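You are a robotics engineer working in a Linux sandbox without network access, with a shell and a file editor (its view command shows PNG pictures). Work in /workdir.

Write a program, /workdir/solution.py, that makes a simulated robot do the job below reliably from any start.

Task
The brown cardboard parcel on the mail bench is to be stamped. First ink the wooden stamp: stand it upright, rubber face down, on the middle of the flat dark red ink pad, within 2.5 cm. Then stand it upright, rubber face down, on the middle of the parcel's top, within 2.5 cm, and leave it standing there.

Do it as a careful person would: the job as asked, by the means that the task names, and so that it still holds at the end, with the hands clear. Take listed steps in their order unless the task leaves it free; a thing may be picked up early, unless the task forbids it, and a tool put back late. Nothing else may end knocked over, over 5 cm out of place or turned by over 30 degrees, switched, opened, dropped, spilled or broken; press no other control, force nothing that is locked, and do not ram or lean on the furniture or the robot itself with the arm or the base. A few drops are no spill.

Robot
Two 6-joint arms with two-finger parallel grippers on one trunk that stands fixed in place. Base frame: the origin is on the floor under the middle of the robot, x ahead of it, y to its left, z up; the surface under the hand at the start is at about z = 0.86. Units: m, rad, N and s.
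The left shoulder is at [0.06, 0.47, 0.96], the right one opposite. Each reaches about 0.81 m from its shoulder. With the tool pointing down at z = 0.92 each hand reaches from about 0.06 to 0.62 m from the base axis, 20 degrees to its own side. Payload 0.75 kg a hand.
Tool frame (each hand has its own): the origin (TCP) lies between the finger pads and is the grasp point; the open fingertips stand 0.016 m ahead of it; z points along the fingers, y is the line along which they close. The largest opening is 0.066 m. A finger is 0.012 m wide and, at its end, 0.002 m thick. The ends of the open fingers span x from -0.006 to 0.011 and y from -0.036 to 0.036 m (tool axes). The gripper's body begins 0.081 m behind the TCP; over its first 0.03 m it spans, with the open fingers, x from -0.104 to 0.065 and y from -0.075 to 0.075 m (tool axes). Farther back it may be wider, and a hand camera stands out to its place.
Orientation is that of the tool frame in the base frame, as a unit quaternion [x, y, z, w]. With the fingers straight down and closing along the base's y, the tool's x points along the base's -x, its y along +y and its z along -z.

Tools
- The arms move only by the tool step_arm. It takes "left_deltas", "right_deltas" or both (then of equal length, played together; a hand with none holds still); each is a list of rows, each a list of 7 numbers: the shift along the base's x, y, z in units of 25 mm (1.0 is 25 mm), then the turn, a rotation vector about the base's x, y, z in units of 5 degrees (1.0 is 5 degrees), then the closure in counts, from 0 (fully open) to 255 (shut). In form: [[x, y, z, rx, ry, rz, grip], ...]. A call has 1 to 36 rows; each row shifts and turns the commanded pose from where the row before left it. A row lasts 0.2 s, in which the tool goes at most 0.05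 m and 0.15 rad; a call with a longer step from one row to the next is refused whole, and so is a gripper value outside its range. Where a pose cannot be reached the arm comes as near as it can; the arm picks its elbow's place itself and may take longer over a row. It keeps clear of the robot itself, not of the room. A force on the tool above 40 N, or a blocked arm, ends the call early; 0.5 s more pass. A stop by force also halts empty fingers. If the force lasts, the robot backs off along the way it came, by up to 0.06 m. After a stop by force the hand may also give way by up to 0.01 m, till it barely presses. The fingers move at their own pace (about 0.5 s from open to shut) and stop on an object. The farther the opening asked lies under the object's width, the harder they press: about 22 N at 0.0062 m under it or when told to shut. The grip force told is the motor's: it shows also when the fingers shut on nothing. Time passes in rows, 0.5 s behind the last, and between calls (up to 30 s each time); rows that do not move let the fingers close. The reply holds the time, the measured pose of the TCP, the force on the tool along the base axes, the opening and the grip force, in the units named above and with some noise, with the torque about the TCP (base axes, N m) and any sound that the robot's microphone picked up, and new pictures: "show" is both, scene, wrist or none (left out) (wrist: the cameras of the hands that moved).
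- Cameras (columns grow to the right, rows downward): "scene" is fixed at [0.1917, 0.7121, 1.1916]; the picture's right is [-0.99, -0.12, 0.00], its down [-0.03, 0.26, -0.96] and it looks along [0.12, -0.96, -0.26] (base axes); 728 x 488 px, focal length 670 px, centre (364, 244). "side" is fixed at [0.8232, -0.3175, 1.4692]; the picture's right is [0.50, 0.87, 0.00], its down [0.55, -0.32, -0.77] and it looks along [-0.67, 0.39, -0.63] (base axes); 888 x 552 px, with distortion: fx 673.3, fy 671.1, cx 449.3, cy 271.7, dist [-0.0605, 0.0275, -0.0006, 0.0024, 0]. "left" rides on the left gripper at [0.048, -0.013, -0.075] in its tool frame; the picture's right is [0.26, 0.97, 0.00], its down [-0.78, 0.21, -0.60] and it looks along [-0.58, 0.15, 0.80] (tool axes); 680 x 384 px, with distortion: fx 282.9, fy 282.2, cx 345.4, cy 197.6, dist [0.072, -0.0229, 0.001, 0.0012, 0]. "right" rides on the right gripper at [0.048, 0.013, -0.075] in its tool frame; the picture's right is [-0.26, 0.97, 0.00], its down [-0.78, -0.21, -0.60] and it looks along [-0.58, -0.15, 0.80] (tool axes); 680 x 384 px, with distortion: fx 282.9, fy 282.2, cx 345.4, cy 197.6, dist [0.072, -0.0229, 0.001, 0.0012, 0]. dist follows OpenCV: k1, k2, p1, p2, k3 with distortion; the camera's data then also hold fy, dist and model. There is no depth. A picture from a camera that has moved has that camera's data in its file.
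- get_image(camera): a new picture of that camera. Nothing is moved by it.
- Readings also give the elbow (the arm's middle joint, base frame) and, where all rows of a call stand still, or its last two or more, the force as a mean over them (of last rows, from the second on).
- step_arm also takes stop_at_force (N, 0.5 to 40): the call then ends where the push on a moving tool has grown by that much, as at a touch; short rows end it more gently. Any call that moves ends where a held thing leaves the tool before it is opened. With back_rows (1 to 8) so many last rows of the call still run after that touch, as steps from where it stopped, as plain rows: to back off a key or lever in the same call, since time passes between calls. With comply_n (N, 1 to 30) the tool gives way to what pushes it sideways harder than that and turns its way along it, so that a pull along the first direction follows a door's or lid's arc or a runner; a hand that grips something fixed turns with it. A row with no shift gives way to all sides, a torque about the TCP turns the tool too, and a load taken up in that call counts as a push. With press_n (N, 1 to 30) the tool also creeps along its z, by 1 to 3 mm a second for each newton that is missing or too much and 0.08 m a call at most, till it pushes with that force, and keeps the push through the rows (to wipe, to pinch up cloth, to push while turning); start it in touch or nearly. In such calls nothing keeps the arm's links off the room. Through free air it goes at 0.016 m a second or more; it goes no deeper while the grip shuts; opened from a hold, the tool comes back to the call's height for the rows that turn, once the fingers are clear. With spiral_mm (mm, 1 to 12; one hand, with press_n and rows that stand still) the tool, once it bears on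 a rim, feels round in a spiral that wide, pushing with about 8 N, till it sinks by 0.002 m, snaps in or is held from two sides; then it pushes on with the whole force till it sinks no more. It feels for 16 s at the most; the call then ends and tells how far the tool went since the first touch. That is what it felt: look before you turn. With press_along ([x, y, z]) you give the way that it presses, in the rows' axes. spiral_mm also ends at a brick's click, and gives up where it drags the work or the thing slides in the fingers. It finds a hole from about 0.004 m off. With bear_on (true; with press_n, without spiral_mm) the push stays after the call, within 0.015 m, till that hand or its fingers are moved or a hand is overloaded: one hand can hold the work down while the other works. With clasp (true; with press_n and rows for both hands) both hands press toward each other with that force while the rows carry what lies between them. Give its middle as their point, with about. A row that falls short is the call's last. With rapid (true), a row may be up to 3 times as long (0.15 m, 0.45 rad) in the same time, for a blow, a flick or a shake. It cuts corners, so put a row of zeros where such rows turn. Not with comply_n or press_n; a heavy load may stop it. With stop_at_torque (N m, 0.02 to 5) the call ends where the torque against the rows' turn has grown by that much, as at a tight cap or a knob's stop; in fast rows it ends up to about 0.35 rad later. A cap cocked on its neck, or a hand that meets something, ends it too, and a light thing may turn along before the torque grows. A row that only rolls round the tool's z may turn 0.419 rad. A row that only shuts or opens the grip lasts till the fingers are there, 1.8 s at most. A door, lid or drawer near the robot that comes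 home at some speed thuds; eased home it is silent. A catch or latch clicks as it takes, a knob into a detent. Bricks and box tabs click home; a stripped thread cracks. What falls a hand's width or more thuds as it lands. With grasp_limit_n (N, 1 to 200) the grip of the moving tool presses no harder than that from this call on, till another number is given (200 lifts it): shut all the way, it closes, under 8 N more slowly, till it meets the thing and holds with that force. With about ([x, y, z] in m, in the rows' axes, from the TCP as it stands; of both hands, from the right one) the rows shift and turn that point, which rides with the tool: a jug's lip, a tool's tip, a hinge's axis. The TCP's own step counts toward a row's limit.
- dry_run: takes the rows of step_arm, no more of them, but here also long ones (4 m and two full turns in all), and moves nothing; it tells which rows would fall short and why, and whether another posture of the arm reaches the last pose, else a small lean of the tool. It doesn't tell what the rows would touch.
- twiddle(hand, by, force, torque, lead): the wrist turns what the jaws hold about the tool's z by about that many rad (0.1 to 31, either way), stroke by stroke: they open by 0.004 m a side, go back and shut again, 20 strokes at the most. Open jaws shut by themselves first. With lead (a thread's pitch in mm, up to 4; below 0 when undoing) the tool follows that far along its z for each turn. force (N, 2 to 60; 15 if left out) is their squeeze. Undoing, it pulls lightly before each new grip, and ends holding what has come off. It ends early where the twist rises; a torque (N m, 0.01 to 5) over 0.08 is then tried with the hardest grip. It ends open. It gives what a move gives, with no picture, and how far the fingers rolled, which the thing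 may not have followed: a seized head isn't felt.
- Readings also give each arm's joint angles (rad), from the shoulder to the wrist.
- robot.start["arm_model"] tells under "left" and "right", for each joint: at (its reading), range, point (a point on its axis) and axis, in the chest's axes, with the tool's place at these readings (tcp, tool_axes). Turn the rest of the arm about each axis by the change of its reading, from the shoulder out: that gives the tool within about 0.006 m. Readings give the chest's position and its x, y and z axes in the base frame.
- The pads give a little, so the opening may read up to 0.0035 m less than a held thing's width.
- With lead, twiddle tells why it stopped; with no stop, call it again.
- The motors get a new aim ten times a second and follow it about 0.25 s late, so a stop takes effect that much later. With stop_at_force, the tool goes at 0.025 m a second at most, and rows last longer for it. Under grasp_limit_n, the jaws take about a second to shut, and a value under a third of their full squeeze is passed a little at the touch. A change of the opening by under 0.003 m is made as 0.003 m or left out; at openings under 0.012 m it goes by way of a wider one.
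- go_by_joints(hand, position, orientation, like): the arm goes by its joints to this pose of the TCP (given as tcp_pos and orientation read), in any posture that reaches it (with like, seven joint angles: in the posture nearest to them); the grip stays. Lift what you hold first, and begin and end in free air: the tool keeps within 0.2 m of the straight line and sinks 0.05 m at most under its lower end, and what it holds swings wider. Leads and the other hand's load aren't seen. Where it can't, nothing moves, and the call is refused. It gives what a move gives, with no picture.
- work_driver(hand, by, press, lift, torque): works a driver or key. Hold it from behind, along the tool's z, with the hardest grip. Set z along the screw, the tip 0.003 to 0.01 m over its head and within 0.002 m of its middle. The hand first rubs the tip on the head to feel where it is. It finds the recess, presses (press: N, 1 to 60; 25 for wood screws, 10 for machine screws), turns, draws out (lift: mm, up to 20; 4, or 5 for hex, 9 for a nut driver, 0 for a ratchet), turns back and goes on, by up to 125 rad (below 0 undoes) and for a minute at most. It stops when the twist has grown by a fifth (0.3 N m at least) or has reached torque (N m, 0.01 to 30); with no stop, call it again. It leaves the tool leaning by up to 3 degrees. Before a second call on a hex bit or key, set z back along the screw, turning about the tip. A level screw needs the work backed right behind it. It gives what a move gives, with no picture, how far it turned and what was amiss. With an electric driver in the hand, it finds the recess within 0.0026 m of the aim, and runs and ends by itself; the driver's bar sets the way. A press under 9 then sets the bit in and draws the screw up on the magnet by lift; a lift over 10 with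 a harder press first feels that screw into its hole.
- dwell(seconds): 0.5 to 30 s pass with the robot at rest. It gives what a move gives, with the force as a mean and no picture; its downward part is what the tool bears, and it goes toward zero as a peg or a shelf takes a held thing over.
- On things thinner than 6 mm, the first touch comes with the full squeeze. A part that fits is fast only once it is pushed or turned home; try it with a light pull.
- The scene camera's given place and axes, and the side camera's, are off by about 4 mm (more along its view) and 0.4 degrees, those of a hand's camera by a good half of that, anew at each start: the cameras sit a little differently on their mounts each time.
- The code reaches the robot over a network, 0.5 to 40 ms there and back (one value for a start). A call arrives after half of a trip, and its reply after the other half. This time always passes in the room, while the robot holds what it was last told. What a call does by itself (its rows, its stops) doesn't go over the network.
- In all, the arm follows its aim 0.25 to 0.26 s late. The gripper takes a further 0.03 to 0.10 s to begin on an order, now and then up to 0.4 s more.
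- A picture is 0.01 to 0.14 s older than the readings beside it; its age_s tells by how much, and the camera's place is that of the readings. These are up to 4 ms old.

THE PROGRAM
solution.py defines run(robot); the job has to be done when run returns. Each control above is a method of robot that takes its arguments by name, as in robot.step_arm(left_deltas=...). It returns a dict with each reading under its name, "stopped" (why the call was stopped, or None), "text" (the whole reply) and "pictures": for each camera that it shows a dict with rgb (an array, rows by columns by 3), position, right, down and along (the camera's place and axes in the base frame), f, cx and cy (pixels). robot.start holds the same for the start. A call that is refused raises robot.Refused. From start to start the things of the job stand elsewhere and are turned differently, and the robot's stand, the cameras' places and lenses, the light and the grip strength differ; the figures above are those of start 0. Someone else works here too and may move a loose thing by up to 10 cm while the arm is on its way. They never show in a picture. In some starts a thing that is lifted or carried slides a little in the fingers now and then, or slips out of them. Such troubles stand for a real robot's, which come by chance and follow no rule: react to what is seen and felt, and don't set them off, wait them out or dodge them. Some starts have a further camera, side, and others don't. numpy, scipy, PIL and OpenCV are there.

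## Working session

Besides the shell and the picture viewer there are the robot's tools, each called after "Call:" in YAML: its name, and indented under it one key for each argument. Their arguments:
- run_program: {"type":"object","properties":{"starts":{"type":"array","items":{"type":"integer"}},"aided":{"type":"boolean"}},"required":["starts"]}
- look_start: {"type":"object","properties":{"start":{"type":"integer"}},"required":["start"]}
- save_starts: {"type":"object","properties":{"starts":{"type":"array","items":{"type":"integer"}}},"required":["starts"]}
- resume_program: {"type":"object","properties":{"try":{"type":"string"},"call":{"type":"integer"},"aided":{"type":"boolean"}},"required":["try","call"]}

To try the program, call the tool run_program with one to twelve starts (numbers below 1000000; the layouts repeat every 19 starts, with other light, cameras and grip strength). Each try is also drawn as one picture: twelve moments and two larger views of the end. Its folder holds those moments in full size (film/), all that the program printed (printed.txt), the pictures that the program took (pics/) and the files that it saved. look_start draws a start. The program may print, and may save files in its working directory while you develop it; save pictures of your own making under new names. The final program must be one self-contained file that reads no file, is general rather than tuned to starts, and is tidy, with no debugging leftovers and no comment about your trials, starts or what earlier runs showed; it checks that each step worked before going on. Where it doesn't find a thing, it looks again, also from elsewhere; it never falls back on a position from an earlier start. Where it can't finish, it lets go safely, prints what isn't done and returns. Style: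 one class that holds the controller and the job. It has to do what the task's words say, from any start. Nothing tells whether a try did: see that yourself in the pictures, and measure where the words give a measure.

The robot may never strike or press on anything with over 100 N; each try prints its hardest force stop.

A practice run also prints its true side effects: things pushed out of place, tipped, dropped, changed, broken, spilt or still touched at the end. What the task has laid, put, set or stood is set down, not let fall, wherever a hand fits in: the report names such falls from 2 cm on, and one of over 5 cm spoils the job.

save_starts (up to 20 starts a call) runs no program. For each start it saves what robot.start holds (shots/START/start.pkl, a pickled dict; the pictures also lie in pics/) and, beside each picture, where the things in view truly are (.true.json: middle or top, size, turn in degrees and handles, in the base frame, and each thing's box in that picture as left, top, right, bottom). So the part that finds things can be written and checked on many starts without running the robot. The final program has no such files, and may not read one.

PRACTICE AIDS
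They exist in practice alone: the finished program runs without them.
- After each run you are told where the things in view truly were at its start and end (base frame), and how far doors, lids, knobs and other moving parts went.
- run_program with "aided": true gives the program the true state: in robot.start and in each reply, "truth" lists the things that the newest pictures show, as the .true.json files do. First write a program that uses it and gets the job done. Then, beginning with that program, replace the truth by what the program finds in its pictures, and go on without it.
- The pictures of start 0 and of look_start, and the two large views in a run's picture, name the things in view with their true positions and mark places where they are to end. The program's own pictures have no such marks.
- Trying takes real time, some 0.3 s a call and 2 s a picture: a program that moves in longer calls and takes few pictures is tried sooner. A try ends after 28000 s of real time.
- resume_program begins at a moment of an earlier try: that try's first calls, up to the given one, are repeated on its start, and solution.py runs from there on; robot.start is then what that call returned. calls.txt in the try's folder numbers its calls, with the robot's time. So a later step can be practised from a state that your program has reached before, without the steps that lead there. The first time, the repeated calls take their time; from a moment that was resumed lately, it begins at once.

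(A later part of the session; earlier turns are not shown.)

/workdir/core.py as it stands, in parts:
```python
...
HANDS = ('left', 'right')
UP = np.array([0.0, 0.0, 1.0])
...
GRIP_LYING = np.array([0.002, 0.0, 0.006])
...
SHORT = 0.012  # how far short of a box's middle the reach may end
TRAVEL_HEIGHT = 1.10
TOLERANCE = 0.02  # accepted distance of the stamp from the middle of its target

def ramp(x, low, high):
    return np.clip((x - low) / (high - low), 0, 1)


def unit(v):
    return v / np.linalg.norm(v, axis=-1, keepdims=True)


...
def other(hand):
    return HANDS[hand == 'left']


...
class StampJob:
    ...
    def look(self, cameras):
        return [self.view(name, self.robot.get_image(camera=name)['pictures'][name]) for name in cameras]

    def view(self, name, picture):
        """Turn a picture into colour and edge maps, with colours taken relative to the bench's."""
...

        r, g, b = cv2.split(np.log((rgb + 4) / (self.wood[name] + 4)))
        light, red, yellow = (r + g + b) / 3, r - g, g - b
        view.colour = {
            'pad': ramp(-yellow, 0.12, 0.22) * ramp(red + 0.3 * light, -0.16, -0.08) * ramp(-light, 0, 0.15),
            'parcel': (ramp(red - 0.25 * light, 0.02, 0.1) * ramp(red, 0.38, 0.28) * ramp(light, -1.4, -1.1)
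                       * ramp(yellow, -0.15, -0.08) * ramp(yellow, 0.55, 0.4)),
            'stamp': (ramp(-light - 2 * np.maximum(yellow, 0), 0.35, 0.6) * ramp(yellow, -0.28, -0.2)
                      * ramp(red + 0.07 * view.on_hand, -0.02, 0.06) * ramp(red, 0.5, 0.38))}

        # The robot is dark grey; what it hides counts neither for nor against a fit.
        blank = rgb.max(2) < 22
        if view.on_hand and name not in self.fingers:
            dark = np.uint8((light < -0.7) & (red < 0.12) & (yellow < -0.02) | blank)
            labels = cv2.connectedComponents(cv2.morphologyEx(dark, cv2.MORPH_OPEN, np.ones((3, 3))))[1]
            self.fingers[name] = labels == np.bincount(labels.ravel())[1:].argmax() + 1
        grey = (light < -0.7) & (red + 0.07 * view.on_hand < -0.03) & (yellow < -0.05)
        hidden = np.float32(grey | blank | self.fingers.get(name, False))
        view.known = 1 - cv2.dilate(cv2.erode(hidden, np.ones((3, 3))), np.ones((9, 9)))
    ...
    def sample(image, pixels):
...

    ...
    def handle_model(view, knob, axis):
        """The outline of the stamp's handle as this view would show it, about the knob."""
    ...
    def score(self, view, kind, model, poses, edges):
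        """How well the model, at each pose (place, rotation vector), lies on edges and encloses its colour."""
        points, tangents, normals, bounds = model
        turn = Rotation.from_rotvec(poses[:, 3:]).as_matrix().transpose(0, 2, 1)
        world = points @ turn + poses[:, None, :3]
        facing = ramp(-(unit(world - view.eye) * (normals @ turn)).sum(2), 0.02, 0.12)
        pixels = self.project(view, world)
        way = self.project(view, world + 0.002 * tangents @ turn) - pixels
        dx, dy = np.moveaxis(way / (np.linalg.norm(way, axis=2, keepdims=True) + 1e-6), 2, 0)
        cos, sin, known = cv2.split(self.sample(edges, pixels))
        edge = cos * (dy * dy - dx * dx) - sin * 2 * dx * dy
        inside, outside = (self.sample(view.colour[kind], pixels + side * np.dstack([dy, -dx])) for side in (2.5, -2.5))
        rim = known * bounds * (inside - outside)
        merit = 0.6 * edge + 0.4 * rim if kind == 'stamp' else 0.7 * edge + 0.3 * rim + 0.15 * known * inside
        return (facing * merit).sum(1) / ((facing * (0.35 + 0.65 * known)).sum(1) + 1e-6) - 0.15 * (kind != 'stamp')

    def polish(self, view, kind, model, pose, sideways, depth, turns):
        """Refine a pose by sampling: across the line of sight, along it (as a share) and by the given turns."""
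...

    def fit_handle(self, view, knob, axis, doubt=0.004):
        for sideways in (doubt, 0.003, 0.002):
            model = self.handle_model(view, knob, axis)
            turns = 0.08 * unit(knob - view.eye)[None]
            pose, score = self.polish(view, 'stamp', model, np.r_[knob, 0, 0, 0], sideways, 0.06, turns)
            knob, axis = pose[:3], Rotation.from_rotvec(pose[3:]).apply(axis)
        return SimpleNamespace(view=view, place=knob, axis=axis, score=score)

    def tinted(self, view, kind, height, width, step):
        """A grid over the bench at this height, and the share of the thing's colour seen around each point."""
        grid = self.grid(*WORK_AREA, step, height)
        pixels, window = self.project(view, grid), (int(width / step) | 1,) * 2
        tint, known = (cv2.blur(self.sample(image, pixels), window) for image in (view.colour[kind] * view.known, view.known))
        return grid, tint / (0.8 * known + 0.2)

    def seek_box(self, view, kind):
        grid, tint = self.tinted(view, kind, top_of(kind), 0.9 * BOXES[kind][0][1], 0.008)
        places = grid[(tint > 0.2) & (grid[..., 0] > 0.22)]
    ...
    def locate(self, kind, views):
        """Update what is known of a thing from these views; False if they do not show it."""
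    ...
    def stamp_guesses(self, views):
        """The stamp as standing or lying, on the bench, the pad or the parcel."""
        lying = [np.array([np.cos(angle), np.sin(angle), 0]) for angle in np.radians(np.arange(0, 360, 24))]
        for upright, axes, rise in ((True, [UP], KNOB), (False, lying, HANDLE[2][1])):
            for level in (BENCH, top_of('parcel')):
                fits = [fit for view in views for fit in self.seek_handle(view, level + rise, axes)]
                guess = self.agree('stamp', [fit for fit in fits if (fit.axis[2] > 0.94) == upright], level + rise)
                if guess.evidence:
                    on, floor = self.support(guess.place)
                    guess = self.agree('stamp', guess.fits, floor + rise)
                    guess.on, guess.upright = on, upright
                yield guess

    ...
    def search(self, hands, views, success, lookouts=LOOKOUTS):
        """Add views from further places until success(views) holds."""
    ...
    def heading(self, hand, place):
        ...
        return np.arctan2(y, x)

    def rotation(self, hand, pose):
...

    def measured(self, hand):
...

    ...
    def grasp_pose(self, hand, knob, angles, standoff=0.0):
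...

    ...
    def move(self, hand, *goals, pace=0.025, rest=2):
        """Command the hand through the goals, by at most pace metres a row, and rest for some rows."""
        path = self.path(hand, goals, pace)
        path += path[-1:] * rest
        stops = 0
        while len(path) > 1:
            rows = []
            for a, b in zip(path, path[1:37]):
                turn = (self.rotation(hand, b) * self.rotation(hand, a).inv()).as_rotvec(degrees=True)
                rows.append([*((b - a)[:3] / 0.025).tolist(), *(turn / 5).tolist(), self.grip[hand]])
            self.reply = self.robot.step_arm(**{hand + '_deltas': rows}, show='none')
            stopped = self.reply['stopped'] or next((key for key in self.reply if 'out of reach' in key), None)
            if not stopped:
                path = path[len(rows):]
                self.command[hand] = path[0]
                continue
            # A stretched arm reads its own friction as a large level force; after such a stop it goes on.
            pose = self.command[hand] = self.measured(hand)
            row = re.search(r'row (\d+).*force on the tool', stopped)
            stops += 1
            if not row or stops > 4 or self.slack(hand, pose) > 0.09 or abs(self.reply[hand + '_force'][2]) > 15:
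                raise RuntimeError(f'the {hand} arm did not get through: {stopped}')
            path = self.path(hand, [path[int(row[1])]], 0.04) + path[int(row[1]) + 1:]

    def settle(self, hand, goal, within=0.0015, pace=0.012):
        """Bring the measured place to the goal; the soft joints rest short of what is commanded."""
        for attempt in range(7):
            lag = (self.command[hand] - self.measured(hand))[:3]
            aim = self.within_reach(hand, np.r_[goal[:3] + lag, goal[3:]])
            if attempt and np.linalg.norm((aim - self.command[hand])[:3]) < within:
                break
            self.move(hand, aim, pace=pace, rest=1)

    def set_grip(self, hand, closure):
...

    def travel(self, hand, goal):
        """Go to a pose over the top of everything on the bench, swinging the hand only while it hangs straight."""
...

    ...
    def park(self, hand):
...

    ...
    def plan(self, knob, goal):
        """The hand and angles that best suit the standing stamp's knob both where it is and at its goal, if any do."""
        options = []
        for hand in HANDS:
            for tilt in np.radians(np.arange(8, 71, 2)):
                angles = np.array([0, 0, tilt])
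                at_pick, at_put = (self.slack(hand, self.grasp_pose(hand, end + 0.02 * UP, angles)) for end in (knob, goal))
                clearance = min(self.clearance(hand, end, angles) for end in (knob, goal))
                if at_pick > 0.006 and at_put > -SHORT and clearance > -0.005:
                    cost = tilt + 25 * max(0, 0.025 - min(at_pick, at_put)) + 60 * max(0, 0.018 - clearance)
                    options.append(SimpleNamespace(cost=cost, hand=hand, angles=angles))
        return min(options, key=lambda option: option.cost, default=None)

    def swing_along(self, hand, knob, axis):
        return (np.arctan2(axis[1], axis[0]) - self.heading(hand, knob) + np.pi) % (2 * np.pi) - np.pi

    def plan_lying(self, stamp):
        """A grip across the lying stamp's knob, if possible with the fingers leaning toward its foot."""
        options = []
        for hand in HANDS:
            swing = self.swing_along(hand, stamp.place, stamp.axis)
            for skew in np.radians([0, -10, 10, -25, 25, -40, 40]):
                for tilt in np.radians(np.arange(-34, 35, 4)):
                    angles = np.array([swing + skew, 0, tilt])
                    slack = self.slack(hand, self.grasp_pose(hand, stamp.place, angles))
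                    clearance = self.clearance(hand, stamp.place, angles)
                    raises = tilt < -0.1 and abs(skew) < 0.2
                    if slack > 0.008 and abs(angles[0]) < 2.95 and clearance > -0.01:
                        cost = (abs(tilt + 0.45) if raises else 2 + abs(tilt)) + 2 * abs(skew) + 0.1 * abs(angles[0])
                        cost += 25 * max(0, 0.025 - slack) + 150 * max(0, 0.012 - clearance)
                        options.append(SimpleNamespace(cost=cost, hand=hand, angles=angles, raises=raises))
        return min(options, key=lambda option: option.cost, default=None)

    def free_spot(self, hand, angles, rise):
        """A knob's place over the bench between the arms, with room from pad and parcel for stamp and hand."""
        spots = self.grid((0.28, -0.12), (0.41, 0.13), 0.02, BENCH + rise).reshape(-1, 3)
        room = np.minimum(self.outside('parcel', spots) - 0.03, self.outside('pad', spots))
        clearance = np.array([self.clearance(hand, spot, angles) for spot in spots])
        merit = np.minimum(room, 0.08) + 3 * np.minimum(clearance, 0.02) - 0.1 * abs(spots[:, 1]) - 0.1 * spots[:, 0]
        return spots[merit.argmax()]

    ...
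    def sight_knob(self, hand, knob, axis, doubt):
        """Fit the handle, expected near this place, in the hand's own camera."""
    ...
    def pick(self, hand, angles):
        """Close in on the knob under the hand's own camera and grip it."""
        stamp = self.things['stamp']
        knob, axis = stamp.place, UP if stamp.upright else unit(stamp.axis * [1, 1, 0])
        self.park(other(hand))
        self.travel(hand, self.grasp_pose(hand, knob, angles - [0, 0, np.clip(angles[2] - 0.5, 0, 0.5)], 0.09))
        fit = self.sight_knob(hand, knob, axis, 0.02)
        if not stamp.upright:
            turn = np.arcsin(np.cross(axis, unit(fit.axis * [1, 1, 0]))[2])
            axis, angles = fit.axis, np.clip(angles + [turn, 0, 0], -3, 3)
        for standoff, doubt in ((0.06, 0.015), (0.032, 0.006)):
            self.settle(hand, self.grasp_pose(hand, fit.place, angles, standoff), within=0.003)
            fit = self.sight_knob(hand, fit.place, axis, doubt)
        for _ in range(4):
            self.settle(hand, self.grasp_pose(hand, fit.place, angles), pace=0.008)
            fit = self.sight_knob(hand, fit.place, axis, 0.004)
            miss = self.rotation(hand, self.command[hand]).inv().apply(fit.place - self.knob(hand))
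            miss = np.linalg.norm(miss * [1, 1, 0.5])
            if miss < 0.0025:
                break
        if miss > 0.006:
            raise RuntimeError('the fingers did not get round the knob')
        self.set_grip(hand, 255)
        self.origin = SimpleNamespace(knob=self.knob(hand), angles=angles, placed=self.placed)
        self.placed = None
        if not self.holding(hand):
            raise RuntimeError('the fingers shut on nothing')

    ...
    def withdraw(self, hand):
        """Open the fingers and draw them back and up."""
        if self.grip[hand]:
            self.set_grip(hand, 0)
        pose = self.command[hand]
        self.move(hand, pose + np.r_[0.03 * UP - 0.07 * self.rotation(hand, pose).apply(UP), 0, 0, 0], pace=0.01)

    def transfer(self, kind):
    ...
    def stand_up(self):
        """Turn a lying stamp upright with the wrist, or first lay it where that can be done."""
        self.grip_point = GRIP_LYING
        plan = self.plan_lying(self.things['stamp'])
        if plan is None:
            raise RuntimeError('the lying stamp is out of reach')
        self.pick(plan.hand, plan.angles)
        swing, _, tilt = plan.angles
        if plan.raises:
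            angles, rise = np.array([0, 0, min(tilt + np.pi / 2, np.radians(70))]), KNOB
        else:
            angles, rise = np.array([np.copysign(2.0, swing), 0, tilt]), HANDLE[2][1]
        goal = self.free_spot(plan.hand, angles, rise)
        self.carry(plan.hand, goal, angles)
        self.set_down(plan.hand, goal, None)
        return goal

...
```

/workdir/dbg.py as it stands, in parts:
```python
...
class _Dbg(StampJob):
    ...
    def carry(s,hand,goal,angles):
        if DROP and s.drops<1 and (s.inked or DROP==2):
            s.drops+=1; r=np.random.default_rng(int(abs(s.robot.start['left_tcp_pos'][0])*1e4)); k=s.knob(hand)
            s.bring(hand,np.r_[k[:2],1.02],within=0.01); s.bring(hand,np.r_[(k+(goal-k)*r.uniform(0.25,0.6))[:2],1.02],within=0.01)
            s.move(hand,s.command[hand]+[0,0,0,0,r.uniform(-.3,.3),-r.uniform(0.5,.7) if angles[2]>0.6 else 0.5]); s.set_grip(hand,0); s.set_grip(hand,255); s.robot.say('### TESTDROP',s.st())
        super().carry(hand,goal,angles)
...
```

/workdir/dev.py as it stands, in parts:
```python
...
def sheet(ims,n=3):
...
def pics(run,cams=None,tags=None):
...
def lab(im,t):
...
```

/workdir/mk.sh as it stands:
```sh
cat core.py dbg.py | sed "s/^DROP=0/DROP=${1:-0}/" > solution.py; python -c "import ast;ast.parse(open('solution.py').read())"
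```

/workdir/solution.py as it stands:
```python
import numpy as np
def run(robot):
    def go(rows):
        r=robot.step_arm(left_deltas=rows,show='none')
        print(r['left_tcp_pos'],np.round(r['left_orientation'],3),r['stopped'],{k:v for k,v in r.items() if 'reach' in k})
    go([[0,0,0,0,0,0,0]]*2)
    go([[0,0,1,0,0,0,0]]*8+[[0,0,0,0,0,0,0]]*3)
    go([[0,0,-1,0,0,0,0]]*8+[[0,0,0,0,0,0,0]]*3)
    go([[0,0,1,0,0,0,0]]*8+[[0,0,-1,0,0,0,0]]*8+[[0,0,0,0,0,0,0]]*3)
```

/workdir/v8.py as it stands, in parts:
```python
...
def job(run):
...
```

```bash
cd /workdir && cp core.py core_v2.py && python - <<'E'
s=open('core.py').read()
def rep(a,b,n=1):
    global s
    assert s.count(a)==n,(a,s.count(a)); s=s.replace(a,b)
rep("""                      * ramp(red + 0.07 * view.on_hand, -0.02, 0.06) * ramp(red, 0.5, 0.38))}
""","""                      * ramp(red + 0.07 * view.on_hand, -0.02, 0.06) * ramp(red, 0.5, 0.38))}
        view.brown = red - 0.5 * light  # tells the handle from its own shadow
""")
rep("""        inside, outside = (self.sample(view.colour[kind], pixels + side * np.dstack([dy, -dx])) for side in (2.5, -2.5))
        rim = known * bounds * (inside - outside)
        merit = 0.6 * edge + 0.4 * rim if kind == 'stamp' else 0.7 * edge + 0.3 * rim + 0.15 * known * inside
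        return (facing * merit).sum(1) / ((facing * (0.35 + 0.65 * known)).sum(1) + 1e-6) - 0.15 * (kind != 'stamp')
""","""        sides = [pixels + step * np.dstack([dy, -dx]) for step in (2.5, -2.5)]
        inside, outside = (self.sample(view.colour[kind], side) for side in sides)
        if kind == 'stamp':
            outside *= ramp(np.subtract(*(self.sample(view.brown, side) for side in sides)), 0.3, 0.1)
            merit = 0.6 * edge + 0.4 * known * (inside - outside)
        else:
            merit = 0.7 * edge + known * (0.3 * bounds * (inside - outside) + 0.15 * inside)
        return (facing * merit).sum(1) / ((facing * (0.35 + 0.65 * known)).sum(1) + 1e-6) - 0.15 * (kind != 'stamp')
""")
rep("""        for sideways in (doubt, 0.003, 0.002):
            model = self.handle_model(view, knob, axis)
            turns = 0.08 * unit(knob - view.eye)[None]
            pose, score = self.polish(view, 'stamp', model, np.r_[knob, 0, 0, 0], sideways, 0.06, turns)
            knob, axis = pose[:3], Rotation.from_rotvec(pose[3:]).apply(axis)
""","""        \"\"\"Refine the handle's place and axis; a lying one is also tried tipped toward the camera and away.\"\"\"
        tips = (0,) if axis[2] > 0.7 else (-0.15, 0, 0.15)
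        for sideways in (doubt, 0.003, 0.002):
            ray, trials = unit(knob - view.eye), []
            for tipped in Rotation.from_rotvec(np.outer(tips, unit(np.cross(axis, ray)))).apply(axis):
                model = self.handle_model(view, knob, tipped)
                trials.append((*self.polish(view, 'stamp', model, np.r_[knob, 0, 0, 0], sideways, 0.06, 0.08 * ray[None]), tipped))
            pose, score, axis = max(trials, key=lambda trial: trial[1])
            knob, axis = pose[:3], Rotation.from_rotvec(pose[3:]).apply(axis)
""")
open('core.py','w').write(s)
E
cat > ev3.py <<'E'
import sys,time
from v8 import *
from core import *
def truth(r):
    t=[t for t in r['truth'] if t['name']=='paid stamp'][0]; return t
for run in sys.argv[1:]:
    j,L=job(run); V=[]; last=-9; k=0
    groups=[]
    for tag,r in L:
        if r['call']=='get_image' and tag=='survey':
            if r['n']!=last+1: groups.append([])
            groups[-1].append(r); last=r['n']
    V=[j.view(n,p) for n,p in L[0][1]['pictures'].items()]
    j.locate('pad',V); j.locate('parcel',V)
    for g in groups:
        t=truth(g[-1])
        if t['tilt']<45 or len(g)<3: continue
        k+=1
        if k>4: break
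        V=[j.view(c,p) for r in g for c,p in r['pictures'].items()]
        t0=time.time(); G=list(j.stamp_guesses(V)); b=max(G,key=lambda g:g.evidence)
        print(run,g[0]['n'],t['centre'],t['tilt'],t['yaw'],[round(float(g.evidence),2) for g in G],np.round(b.place,3),[(f.view.name,round(float(f.score),2),np.round(f.axis,2).tolist()) for f in b.fits],'%.1fs'%(time.time()-t0))
E
python ev3.py 011_start4 011_start5 011_start6
```

```text
011_start4 81 [0.402, 0.191, 0.876] 91 -155.0 [0.02, 0.0, 0.46, 0.02] [0.392 0.216 0.874] [('left', 0.69, [-0.4, 0.92, 0.06]), ('right', 0.51, [0.15, 0.92, -0.36])] 6.9s
011_start4 103 [0.336, 0.147, 0.876] 91 -156.0 [0.05, 0.05, 0.9, 0.39] [0.329 0.166 0.874] [('side', 0.77, [-0.43, 0.9, 0.03]), ('left', 0.65, [-0.38, 0.92, 0.02]), ('right', 0.63, [-0.0, 0.9, -0.45])] 7.0s
011_start4 125 [0.336, 0.147, 0.876] 91 -156.0 [0.01, 0.01, 0.56, 0.12] [0.332 0.174 0.874] [('left', 0.73, [-0.37, 0.93, 0.03]), ('right', 0.56, [-0.33, 0.94, -0.04])] 6.4s
011_start4 148 [0.336, 0.147, 0.876] 91 -156.0 [0.0, 0.02, 0.56, 0.48] [0.326 0.165 0.874] [('left', 0.72, [-0.38, 0.92, 0.04]), ('right', 0.61, [0.04, 0.9, -0.44])] 6.5s
011_start5 108 [0.485, 0.101, 0.883] 108 71.0 [0.02, 0.01, 0.22, 0.23] [0.497 0.118 0.874] [('side', 0.59, [0.3, 0.91, -0.28])] 8.2s
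011_start5 127 [0.485, 0.101, 0.883] 108 71.0 [0.05, 0.04, 0.46, 0.48] [0.493 0.12  0.874] [('side', 0.58, [0.32, 0.9, -0.3]), ('left', 0.66, [0.13, 0.97, -0.19])] 7.8s
011_start5 146 [0.485, 0.101, 0.883] 108 71.0 [0.03, 0.02, 0.46, 0.44] [0.492 0.121 0.874] [('side', 0.57, [0.31, 0.9, -0.3]), ('left', 0.65, [0.13, 0.97, -0.19])] 7.8s
011_start5 165 [0.485, 0.101, 0.883] 108 71.0 [0.06, 0.02, 0.48, 0.48] [0.492 0.12  0.874] [('side', 0.59, [0.32, 0.9, -0.29]), ('left', 0.65, [0.13, 0.97, -0.21]), ('right', 0.36, [0.53, 0.81, 0.27])] 7.8s
011_start6 85 [0.407, -0.043, 0.876] 91 -47.0 [0.03, 0.0, 0.52, 0.25] [ 0.413 -0.022  0.874] [('left', 0.6, [0.89, 0.46, -0.06]), ('right', 0.65, [-0.51, -0.74, 0.43])] 5.2s
011_start6 130 [0.255, 0.028, 0.876] 91 -131.0 [0.09, 0.0, 0.66, 0.49] [0.269 0.01  0.874] [('scene', 0.58, [0.76, -0.63, 0.14]), ('left', 0.58, [-0.45, 0.78, 0.44]), ('right', 0.66, [0.86, -0.44, -0.28])] 5.3s
011_start6 172 [0.276, 0.008, 0.876] 91 -132.0 [0.05, 0.0, 0.72, 0.47] [ 0.288 -0.005  0.874] [('scene', 0.58, [0.9, 0.38, -0.22]), ('left', 0.72, [0.31, -0.84, -0.44]), ('right', 0.6, [0.81, -0.55, -0.19])] 5.0s
```

```bash
cd /workdir && python - <<'E'
s=open('core.py').read()
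def rep(a,b,n=1):
    global s
    assert s.count(a)==n,(a,s.count(a)); s=s.replace(a,b)
a=s.index("    def fit_handle"); b=s.index("    def tinted")
s=s[:a]+'''    def fit_handle(self, view, knob, axis, doubt=0.004):
        """Refine the knob's place and the handle's axis, which is level or slopes down a little if the stamp lies."""
        lying = axis[2] < 0.7
        for sideways in (doubt, 0.003, 0.002):
            ray, fits = unit(knob - view.eye), []
            for tip in (-0.15, 0, 0.15) if lying else (0,):
                tipped = Rotation.from_rotvec(tip * unit(np.cross(axis, ray))).apply(axis)
                model = self.handle_model(view, knob, tipped)
                pose, score = self.polish(view, 'stamp', model, np.r_[knob, 0, 0, 0], sideways, 0.06, 0.08 * ray[None])
                tipped = Rotation.from_rotvec(pose[3:]).apply(tipped)
                score -= lying * max(0, tipped[2] - 0.08, -0.36 - tipped[2])
                fits.append(SimpleNamespace(view=view, place=pose[:3], axis=tipped, score=score))
            best = max(fits, key=lambda fit: fit.score)
            knob, axis = best.place, best.axis
        return best

'''+s[b:]
rep("""        lying = [np.array([np.cos(angle), np.sin(angle), 0]) for angle in np.radians(np.arange(0, 360, 24))]
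""","""        lying = [unit(np.array([np.cos(angle), np.sin(angle), -0.1])) for angle in np.radians(np.arange(0, 360, 24))]
""")
open('core.py','w').write(s)
E
python ev3.py 011_start4 011_start5 011_start6; cat ev2.py
```

```text
011_start4 81 [0.402, 0.191, 0.876] 91 -155.0 [0.02, 0.0, 0.47, 0.01] [0.395 0.221 0.874] [('left', 0.68, [-0.4, 0.92, 0.06]), ('right', 0.51, [0.11, 0.95, -0.31])] 6.7s
011_start4 103 [0.336, 0.147, 0.876] 91 -156.0 [0.05, 0.05, 0.87, 0.4] [0.329 0.168 0.874] [('side', 0.76, [-0.44, 0.9, 0.07]), ('left', 0.65, [-0.37, 0.93, -0.04]), ('right', 0.6, [-0.04, 0.92, -0.4])] 7.4s
011_start4 125 [0.336, 0.147, 0.876] 91 -156.0 [0.01, 0.01, 0.53, 0.05] [0.336 0.166 0.874] [('left', 0.71, [-0.34, 0.94, -0.05]), ('right', 0.56, [-0.29, 0.95, -0.1])] 6.8s
011_start4 148 [0.336, 0.147, 0.876] 91 -156.0 [0.0, 0.02, 0.58, 0.04] [0.336 0.171 0.874] [('left', 0.71, [-0.35, 0.94, -0.05]), ('right', 0.6, [0.07, 0.94, -0.34])] 6.9s
011_start5 108 [0.485, 0.101, 0.883] 108 71.0 [0.02, 0.01, 0.22, 0.22] [0.497 0.118 0.874] [('side', 0.58, [0.32, 0.91, -0.25])] 7.9s
011_start5 127 [0.485, 0.101, 0.883] 108 71.0 [0.05, 0.04, 0.47, 0.47] [0.492 0.12  0.874] [('side', 0.58, [0.33, 0.91, -0.25]), ('left', 0.66, [0.08, 0.99, -0.14])] 7.7s
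011_start5 146 [0.485, 0.101, 0.883] 108 71.0 [0.03, 0.02, 0.45, 0.45] [0.492 0.121 0.874] [('side', 0.57, [0.32, 0.91, -0.25]), ('left', 0.65, [0.07, 0.99, -0.13])] 8.3s
011_start5 165 [0.485, 0.101, 0.883] 108 71.0 [0.06, 0.02, 0.46, 0.51] [0.492 0.121 0.874] [('side', 0.58, [0.33, 0.91, -0.25]), ('left', 0.66, [0.06, 0.99, -0.15]), ('right', 0.41, [0.58, 0.77, -0.27])] 7.8s
011_start6 85 [0.407, -0.043, 0.876] 91 -47.0 [0.03, 0.0, 0.43, 0.29] [ 0.416 -0.009  0.874] [('left', 0.65, [0.68, 0.73, -0.08]), ('right', 0.57, [0.41, 0.84, -0.36])] 5.0s
011_start6 130 [0.255, 0.028, 0.876] 91 -131.0 [0.09, 0.0, 0.64, 0.27] [0.269 0.    0.874] [('scene', 0.58, [0.88, 0.41, -0.23]), ('left', 0.51, [0.75, -0.65, -0.15]), ('right', 0.66, [0.86, -0.38, -0.33])] 5.1s
011_start6 172 [0.276, 0.008, 0.876] 91 -132.0 [0.05, 0.0, 0.73, 0.53] [ 0.289 -0.013  0.874] [('scene', 0.57, [0.88, 0.41, -0.23]), ('left', 0.67, [0.29, -0.87, -0.4]), ('right', 0.61, [0.73, -0.68, -0.02])] 5.1s
from dev import *
import core,sys,time
from core import *
from multiprocessing import Pool
cv2.setNumThreads(1)
NM={'pad':'ink pad','parcel':'parcel','stamp':'paid stamp'}
def one(s):
    d,T=shot(s); T={t['name']:t for t in T}; out=[]
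    j=StampJob(SimpleNamespace(start=d)); V=[j.view(c,p) for c,p in d['pictures'].items()]
    for views in(V,[v for v in V if v.name!='side']):
        t0=time.time(); row=[]
        for k in NM:
            t=T[NM[k]]; ok=j.locate(k,views); th=j.things.get(k)
            row.append((ok,round(float(np.linalg.norm(th.place[:2]-t['centre'][:2]))*1000),round(float(th.evidence),2),getattr(th,'upright',True),getattr(th,'on',None)))
        out.append(row)
    a=j.plan(np.r_[T['paid stamp']['centre'][:2],0.918],np.r_[T['ink pad']['centre'][:2],0.872]); b=j.plan(np.r_[T['ink pad']['centre'][:2],0.93],np.r_[T['parcel']['centre'][:2],0.93])
    return s,out,[p and (p.hand,round(np.degrees(p.angles[2])),round(p.cost,2)) for p in(a,b)],time.time()-t0
if __name__=='__main__':
    with Pool(2) as P: R=P.map(one,range(int(sys.argv[1])))
    for i in(0,1):
        for k,n in enumerate(NM):
            rs=[(r[0],*r[1][i][k]) for r in R]; E=[r[2] for r in rs if r[1]]
            print(['all','noside'][i],n,'err',np.percentile(E,[50,90,100]),'missing',[r[0] for r in rs if not r[1]],'odd',[r for r in rs if r[1] and(r[2]>25 or not r[4] or r[5])],'minev',sorted(r[3] for r in rs if r[1])[:3])
    print('t',np.mean([r[3] for r in R]))
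    for r in R[:19]: print(r[0],r[2])
```

```bash
cd /workdir && grep -n "knob\|PICK\|gripped" runs/011_start6/dbg.txt | sed -n 13,40p | cut -c1-170; python - <<'E'
from dev import *
ims=[]
for tag,c,p,r in pics('011_start6',None,['knob']):
    if 95<r['n']<200: ims.append(lab(p['rgb'][...,::-1],f"{r['n']}"))
print(len(ims)); 
cv2.imwrite('tmp/o.png',cv2.resize(sheet(ims[-12:],3),None,fx=.7,fy=.7))
E
```

```text
46: 132.5 #87 PICK right [-25.   0.   2.]
47: 147.4 #90   knob right tool [-14.6 -12.5  91.8] moved [16, -8, -3] vs true [20, 12, -5] lag [-2, -3, -8] sc 0.66
48: 149.3 #92   knob right tool [ 3.8  0.8 63.6] moved [-2, 0, 4] vs true [19, 12, -1] lag [-1, -1, -6] sc 0.64
49: 152.2 #95   knob right tool [-1.7  0.4 38.4] moved [2, 1, -1] vs true [20, 13, -2] lag [-1, -4, -20] sc 0.57
50: 157.2 #100   knob right tool [ 1.2 -1.4  4.9] moved [1, -1, 1] vs true [22, 12, -1] lag [-1, -2, -9] sc 0.53
51: 159.4 #101   gripped 0.0277 32.7 stamp [405, -42, 875] tilt 92 yaw -44.0
62: 208.8 #132 PICK left [22.  0. -6.]
63: 223.6 #135   knob left tool [21.4 17.  84.9] moved [-3, 29, 6] vs true [7, -14, 5] lag [-1, 2, -8] sc 0.72
64: 231.7 #143   knob left tool [-3.   0.2 68.5] moved [1, 0, -1] vs true [8, -13, 4] lag [-3, 0, -26] sc 0.72
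65: 233.3 #145   knob left tool [-1.6 -0.5 38.5] moved [2, 0, 0] vs true [10, -13, 4] lag [-2, 1, -26] sc 0.70
66: 240.9 #153   knob left tool [-1.1  3.   2.7] moved [2, 1, 0] vs true [12, -12, 3] lag [-1, 4, -17] sc 0.47
67: 246.8 #160   knob left tool [ 1.3 -0.7  4.7] moved [0, 0, 0] vs true [13, -12, 4] lag [0, 4, -14] sc 0.49
68: 249.0 #161   gripped 0.0281 32.2 stamp [254, 27, 876] tilt 91 yaw -133.0
80: 273.2 #174 PICK right [-88.   0. -26.]
81: 290.8 #178   knob right tool [ 0.2  2.7 85.1] moved [8, 0, 4] vs true [20, -21, 3] lag [0, -1, -5] sc 0.54
82: 294.8 #182   knob right tool [-0.3  1.9 67.1] moved [1, 0, 0] vs true [21, -21, 3] lag [-2, -2, -26] sc 0.52
83: 298.5 #186   knob right tool [ 2.   0.7 35.8] moved [2, 0, 1] vs true [23, -21, 4] lag [1, -3, -4] sc 0.55
84: 305.9 #194   knob right tool [-0.2  0.6  8.6] moved [1, 0, -2] vs true [24, -21, 2] lag [-4, -2, -10] sc 0.58
85: 310.0 #199   knob right tool [ 1.8 -0.9  5.9] moved [0, 0, 0] vs true [24, -21, 2] lag [2, -1, -6] sc 0.54
86: 312.1 #200   gripped 0.0281 33.3 stamp [277, 10, 876] tilt 91 yaw -130.0
96: 354.8 #226 PICK left [0. 0. 8.]
97: 368.3 #229   knob left tool [ 8.5 -4.  60.3] moved [-9, 8, 5] vs true [-9, 4, 5] lag [0, -2, -20] sc 0.79
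98: 370.6 #232   knob left tool [-1.3  0.6 56.5] moved [0, 1, 0] vs true [-9, 4, 5] lag [-1, 1, -22] sc 0.84
99: 374.4 #236   knob left tool [ 2.2  2.4 28.5] moved [2, 1, -1] vs true [-7, 6, 4] lag [-2, 2, -3] sc 0.73
100: 382.0 #244   knob left tool [ 1.5  3.3 -0.7] moved [3, 0, 0] vs true [-4, 6, 3] lag [-1, 4, -8] sc 0.73
101: 388.9 #252   knob left tool [ 1.1  0.3 -6.2] moved [1, 0, 0] vs true [-3, 6, 3] lag [0, 1, -13] sc 0.72
102: 391.2 #253   gripped 0.0245 32.8 stamp [268, 6, 918] tilt 1 yaw -24.0
120: 428.8 #286 PICK right [ 0.  0. 42.]
11
```

View /workdir/tmp/o.png

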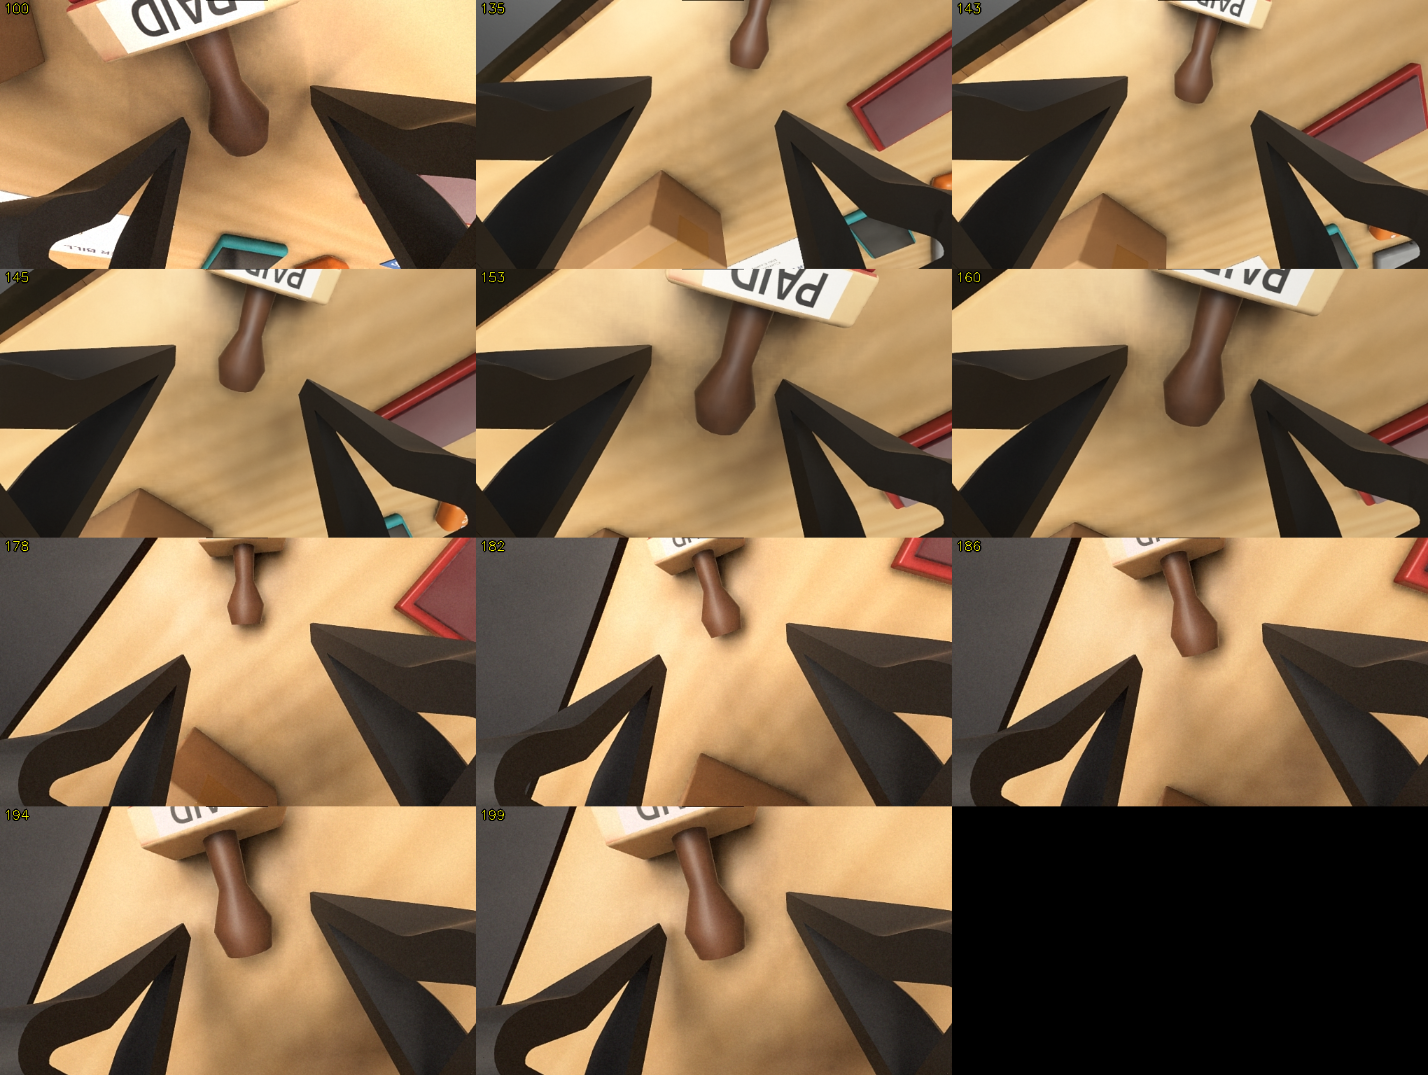

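```bash
cd /workdir && python - <<'E'
s=open('core.py').read()
def rep(a,b,n=1):
    global s
    assert s.count(a)==n,(a,s.count(a)); s=s.replace(a,b)
a=s.index("            stopped = self.reply['stopped'] or"); b=s.index("    def settle")
s=s[:a]+'''            stopped, pose = self.reply['stopped'], self.measured(hand)
            fell_short = any('out of reach' in key for key in self.reply)
            row = re.search(r'row (\\d+).*force on the tool', stopped or '')
            path = path[int(row[1]) if row else len(rows):]
            self.command[hand] = pose if stopped or fell_short else path[0]
            if stopped:
                # A stretched arm reads its own friction as a large level force; after such a stop it goes on.
                stops += 1
                if not row or stops > 4 or self.slack(hand, pose) > 0.09 or abs(self.reply[hand + '_force'][2]) > 15:
                    raise RuntimeError(f'the {hand} arm was {stopped}')
            elif fell_short and np.any(abs(pose - path[0]) > [0.04, 0.04, 0.04, 0.2, 0.2, 0.2]):
                raise RuntimeError(f'the {hand} arm does not reach there')
            if stopped or fell_short and len(path) > 1:
                path = self.path(hand, path[:1], 0.04) + path[1:]

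'''+s[b:]
rep('''        """Open the fingers and draw them back and up."""
        if self.grip[hand]:
            self.set_grip(hand, 0)
        pose = self.command[hand]
        self.move(hand, pose + np.r_[0.03 * UP - 0.07 * self.rotation(hand, pose).apply(UP), 0, 0, 0], pace=0.01)
''','''        """Open the fingers and draw them up off the knob, then back."""
        if self.grip[hand]:
            self.set_grip(hand, 0)
        above = self.command[hand] + np.r_[0.055 * UP, 0, 0, 0]
        self.move(hand, above, above - np.r_[0.04 * self.rotation(hand, above).apply(UP), 0, 0, 0], pace=0.01)
''')
rep('''        knob, axis = stamp.place, UP if stamp.upright else unit(stamp.axis * [1, 1, 0])
        self.park(other(hand))
        self.travel(hand, self.grasp_pose(hand, knob, angles - [0, 0, np.clip(angles[2] - 0.5, 0, 0.5)], 0.09))
        fit = self.sight_knob(hand, knob, axis, 0.02)
        if not stamp.upright:
            turn = np.arcsin(np.cross(axis, unit(fit.axis * [1, 1, 0]))[2])
            axis, angles = fit.axis, np.clip(angles + [turn, 0, 0], -3, 3)
''','''        axis, watched = (UP, stamp.place) if stamp.upright else (stamp.axis, stamp.place - 0.025 * stamp.axis)
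        self.park(other(hand))
        self.travel(hand, self.grasp_pose(hand, watched, angles - [0, 0, np.clip(angles[2] - 0.5, 0, 0.5)], 0.09))
        fit = self.sight_knob(hand, stamp.place, axis, 0.02)
        if not stamp.upright:
            axis, angles = fit.axis, np.clip(angles + [np.cross(axis, fit.axis)[2], 0, 0], -3, 3)
''')
a=s.index("    def swing_along"); b=s.index("    def free_spot")
s=s[:a]+'''    def plan_lying(self, stamp):
        """A grip across the lying stamp's knob, if possible one from which tilting the hand stands it up."""
        options = []
        for hand in HANDS:
            swing = (np.arctan2(stamp.axis[1], stamp.axis[0]) - self.heading(hand, stamp.place) + np.pi) % (2 * np.pi) - np.pi
            for skew in np.radians([0, -10, 10, -25, 25, -40, 40]):
                for tilt in np.radians(np.arange(-42, 35, 4)):
                    angles = np.array([swing + skew, 0, tilt])
                    slack = self.slack(hand, self.grasp_pose(hand, stamp.place, angles))
                    clearance = self.clearance(hand, stamp.place, angles)
                    upright_at = tilt + np.arccos(stamp.axis[2])
                    raises = upright_at < MAX_TILT + 0.22 and abs(skew) < 0.2
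                    if slack > 0.008 and abs(angles[0]) < 2.95 and clearance > -0.01:
                        cost = (abs(upright_at - 1.1) if raises else 2 + abs(tilt)) + 2 * abs(skew) + 0.1 * abs(angles[0])
                        cost += 25 * max(0, 0.025 - slack) + 150 * max(0, 0.012 - clearance)
                        options.append(SimpleNamespace(cost=cost, hand=hand, angles=angles, upright_at=upright_at, raises=raises))
        return min(options, key=lambda option: option.cost, default=None)

'''+s[b:]
rep("""            for tilt in np.radians(np.arange(8, 71, 2)):""","""            for tilt in np.linspace(0.14, MAX_TILT, 32):""")
rep("""TRAVEL_HEIGHT = 1.10
""","""MAX_TILT = 1.22
TRAVEL_HEIGHT = 1.10
""")
rep("""        self.grip_point = GRIP_LYING
        plan = self.plan_lying(self.things['stamp'])
""","""        self.grip_point = GRIP_LYING
        place = self.things['stamp'].place
        hand = HANDS[int(place[1] < 0)]
        self.park(other(hand))
        self.travel(hand, self.grasp_pose(hand, place - np.r_[0.025 * unit(place - self.shoulder[hand])[:2], 0], (0, 0, 0.2), 0.13))
        if not self.locate('stamp', self.look([hand])) or self.things['stamp'].upright:
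            raise RuntimeError('the stamp does not lie where it was seen')
        plan = self.plan_lying(self.things['stamp'])
""")
rep("min(tilt + np.pi / 2, np.radians(70))","min(plan.upright_at, MAX_TILT)")
open('core.py','w').write(s)
E
sed -i 's/np.r_\[T\[.ink pad.\]\[.centre.\]\[:2\],0.872\]/np.r_[T["ink pad"]["centre"][:2],0.93]/; s/\[:2\],0.93\])$/[:2],0.988])/' ev2.py
sed -i 's/s.move(hand,s.command\[hand\]+\[0,0,0,0,r.uniform(-.3,.3),/s.move(hand,s.command[hand]+[0,0,0,0,0,/' dbg.py
time python ev2.py 38
```

```text
all pad err [ 3.  7. 11.] missing [] odd [] minev [0.67, 0.77, 0.78]
all parcel err [ 4.  7. 10.] missing [] odd [] minev [0.5, 0.61, 0.62]
all stamp err [ 3.   8.3 11. ] missing [] odd [] minev [0.63, 0.74, 0.77]
noside pad err [ 5.5 12.  18. ] missing [] odd [] minev [0.43, 0.49, 0.5]
noside parcel err [ 7. 11. 15.] missing [] odd [] minev [0.27, 0.33, 0.36]
noside stamp err [ 6.5 13.3 23. ] missing [] odd [] minev [0.27, 0.34, 0.39]
t 6.255857047281768
0 [('left', 8, np.float64(0.14)), ('right', 50, np.float64(0.87))]
1 [('left', 8, np.float64(0.14)), ('right', 36, np.float64(0.63))]
2 [('left', 32, np.float64(0.72)), ('left', 40, np.float64(0.73))]
3 [('left', 38, np.float64(0.66)), ('right', 44, np.float64(0.77))]
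4 [('left', 8, np.float64(0.14)), ('left', 18, np.float64(0.33))]
5 [('left', 30, np.float64(0.55)), ('right', 34, np.float64(0.59))]
6 [('left', 14, np.float64(0.24)), ('right', 44, np.float64(0.77))]
7 [('left', 8, np.float64(0.14)), ('right', 52, np.float64(0.91))]
8 [('left', 8, np.float64(0.14)), ('left', 26, np.float64(0.45))]
9 [('left', 26, np.float64(0.45)), ('right', 46, np.float64(0.8))]
10 [('left', 8, np.float64(0.14)), ('left', 28, np.float64(0.49))]
11 [('left', 8, np.float64(0.14)), ('right', 42, np.float64(0.73))]
12 [('left', 16, np.float64(0.28)), ('left', 70, np.float64(1.79))]
13 [('left', 8, np.float64(0.14)), ('left', 26, np.float64(0.45))]
14 [('left', 8, np.float64(0.14)), ('left', 26, np.float64(0.45))]
15 [('left', 8, np.float64(0.14)), ('left', 36, np.float64(0.63))]
16 [('left', 8, np.float64(0.14)), ('left', 52, np.float64(0.91))]
17 [('left', 8, np.float64(0.14)), ('left', 52, np.float64(0.91))]
18 [('left', 8, np.float64(0.14)), ('left', 68, np.float64(1.19))]
real	5m3.079s
user	9m33.313s
sys	0m0.890s
```

```bash
cd /workdir && sh mk.sh 0 && grep -n "^DROP" solution.py && grep -n "MAX_TILT\|fell_short" core.py | head
```

```text
883:DROP=0
31:MAX_TILT = 1.22
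444:            fell_short = any('out of reach' in key for key in self.reply)
447:            self.command[hand] = pose if stopped or fell_short else path[0]
453:            elif fell_short and np.any(abs(pose - path[0]) > [0.04, 0.04, 0.04, 0.2, 0.2, 0.2]):
455:            if stopped or fell_short and len(path) > 1:
514:            for tilt in np.linspace(0.14, MAX_TILT, 32):
534:                    raises = upright_at < MAX_TILT + 0.22 and abs(skew) < 0.2
709:            angles, rise = np.array([0, 0, min(plan.upright_at, MAX_TILT)]), KNOB
```

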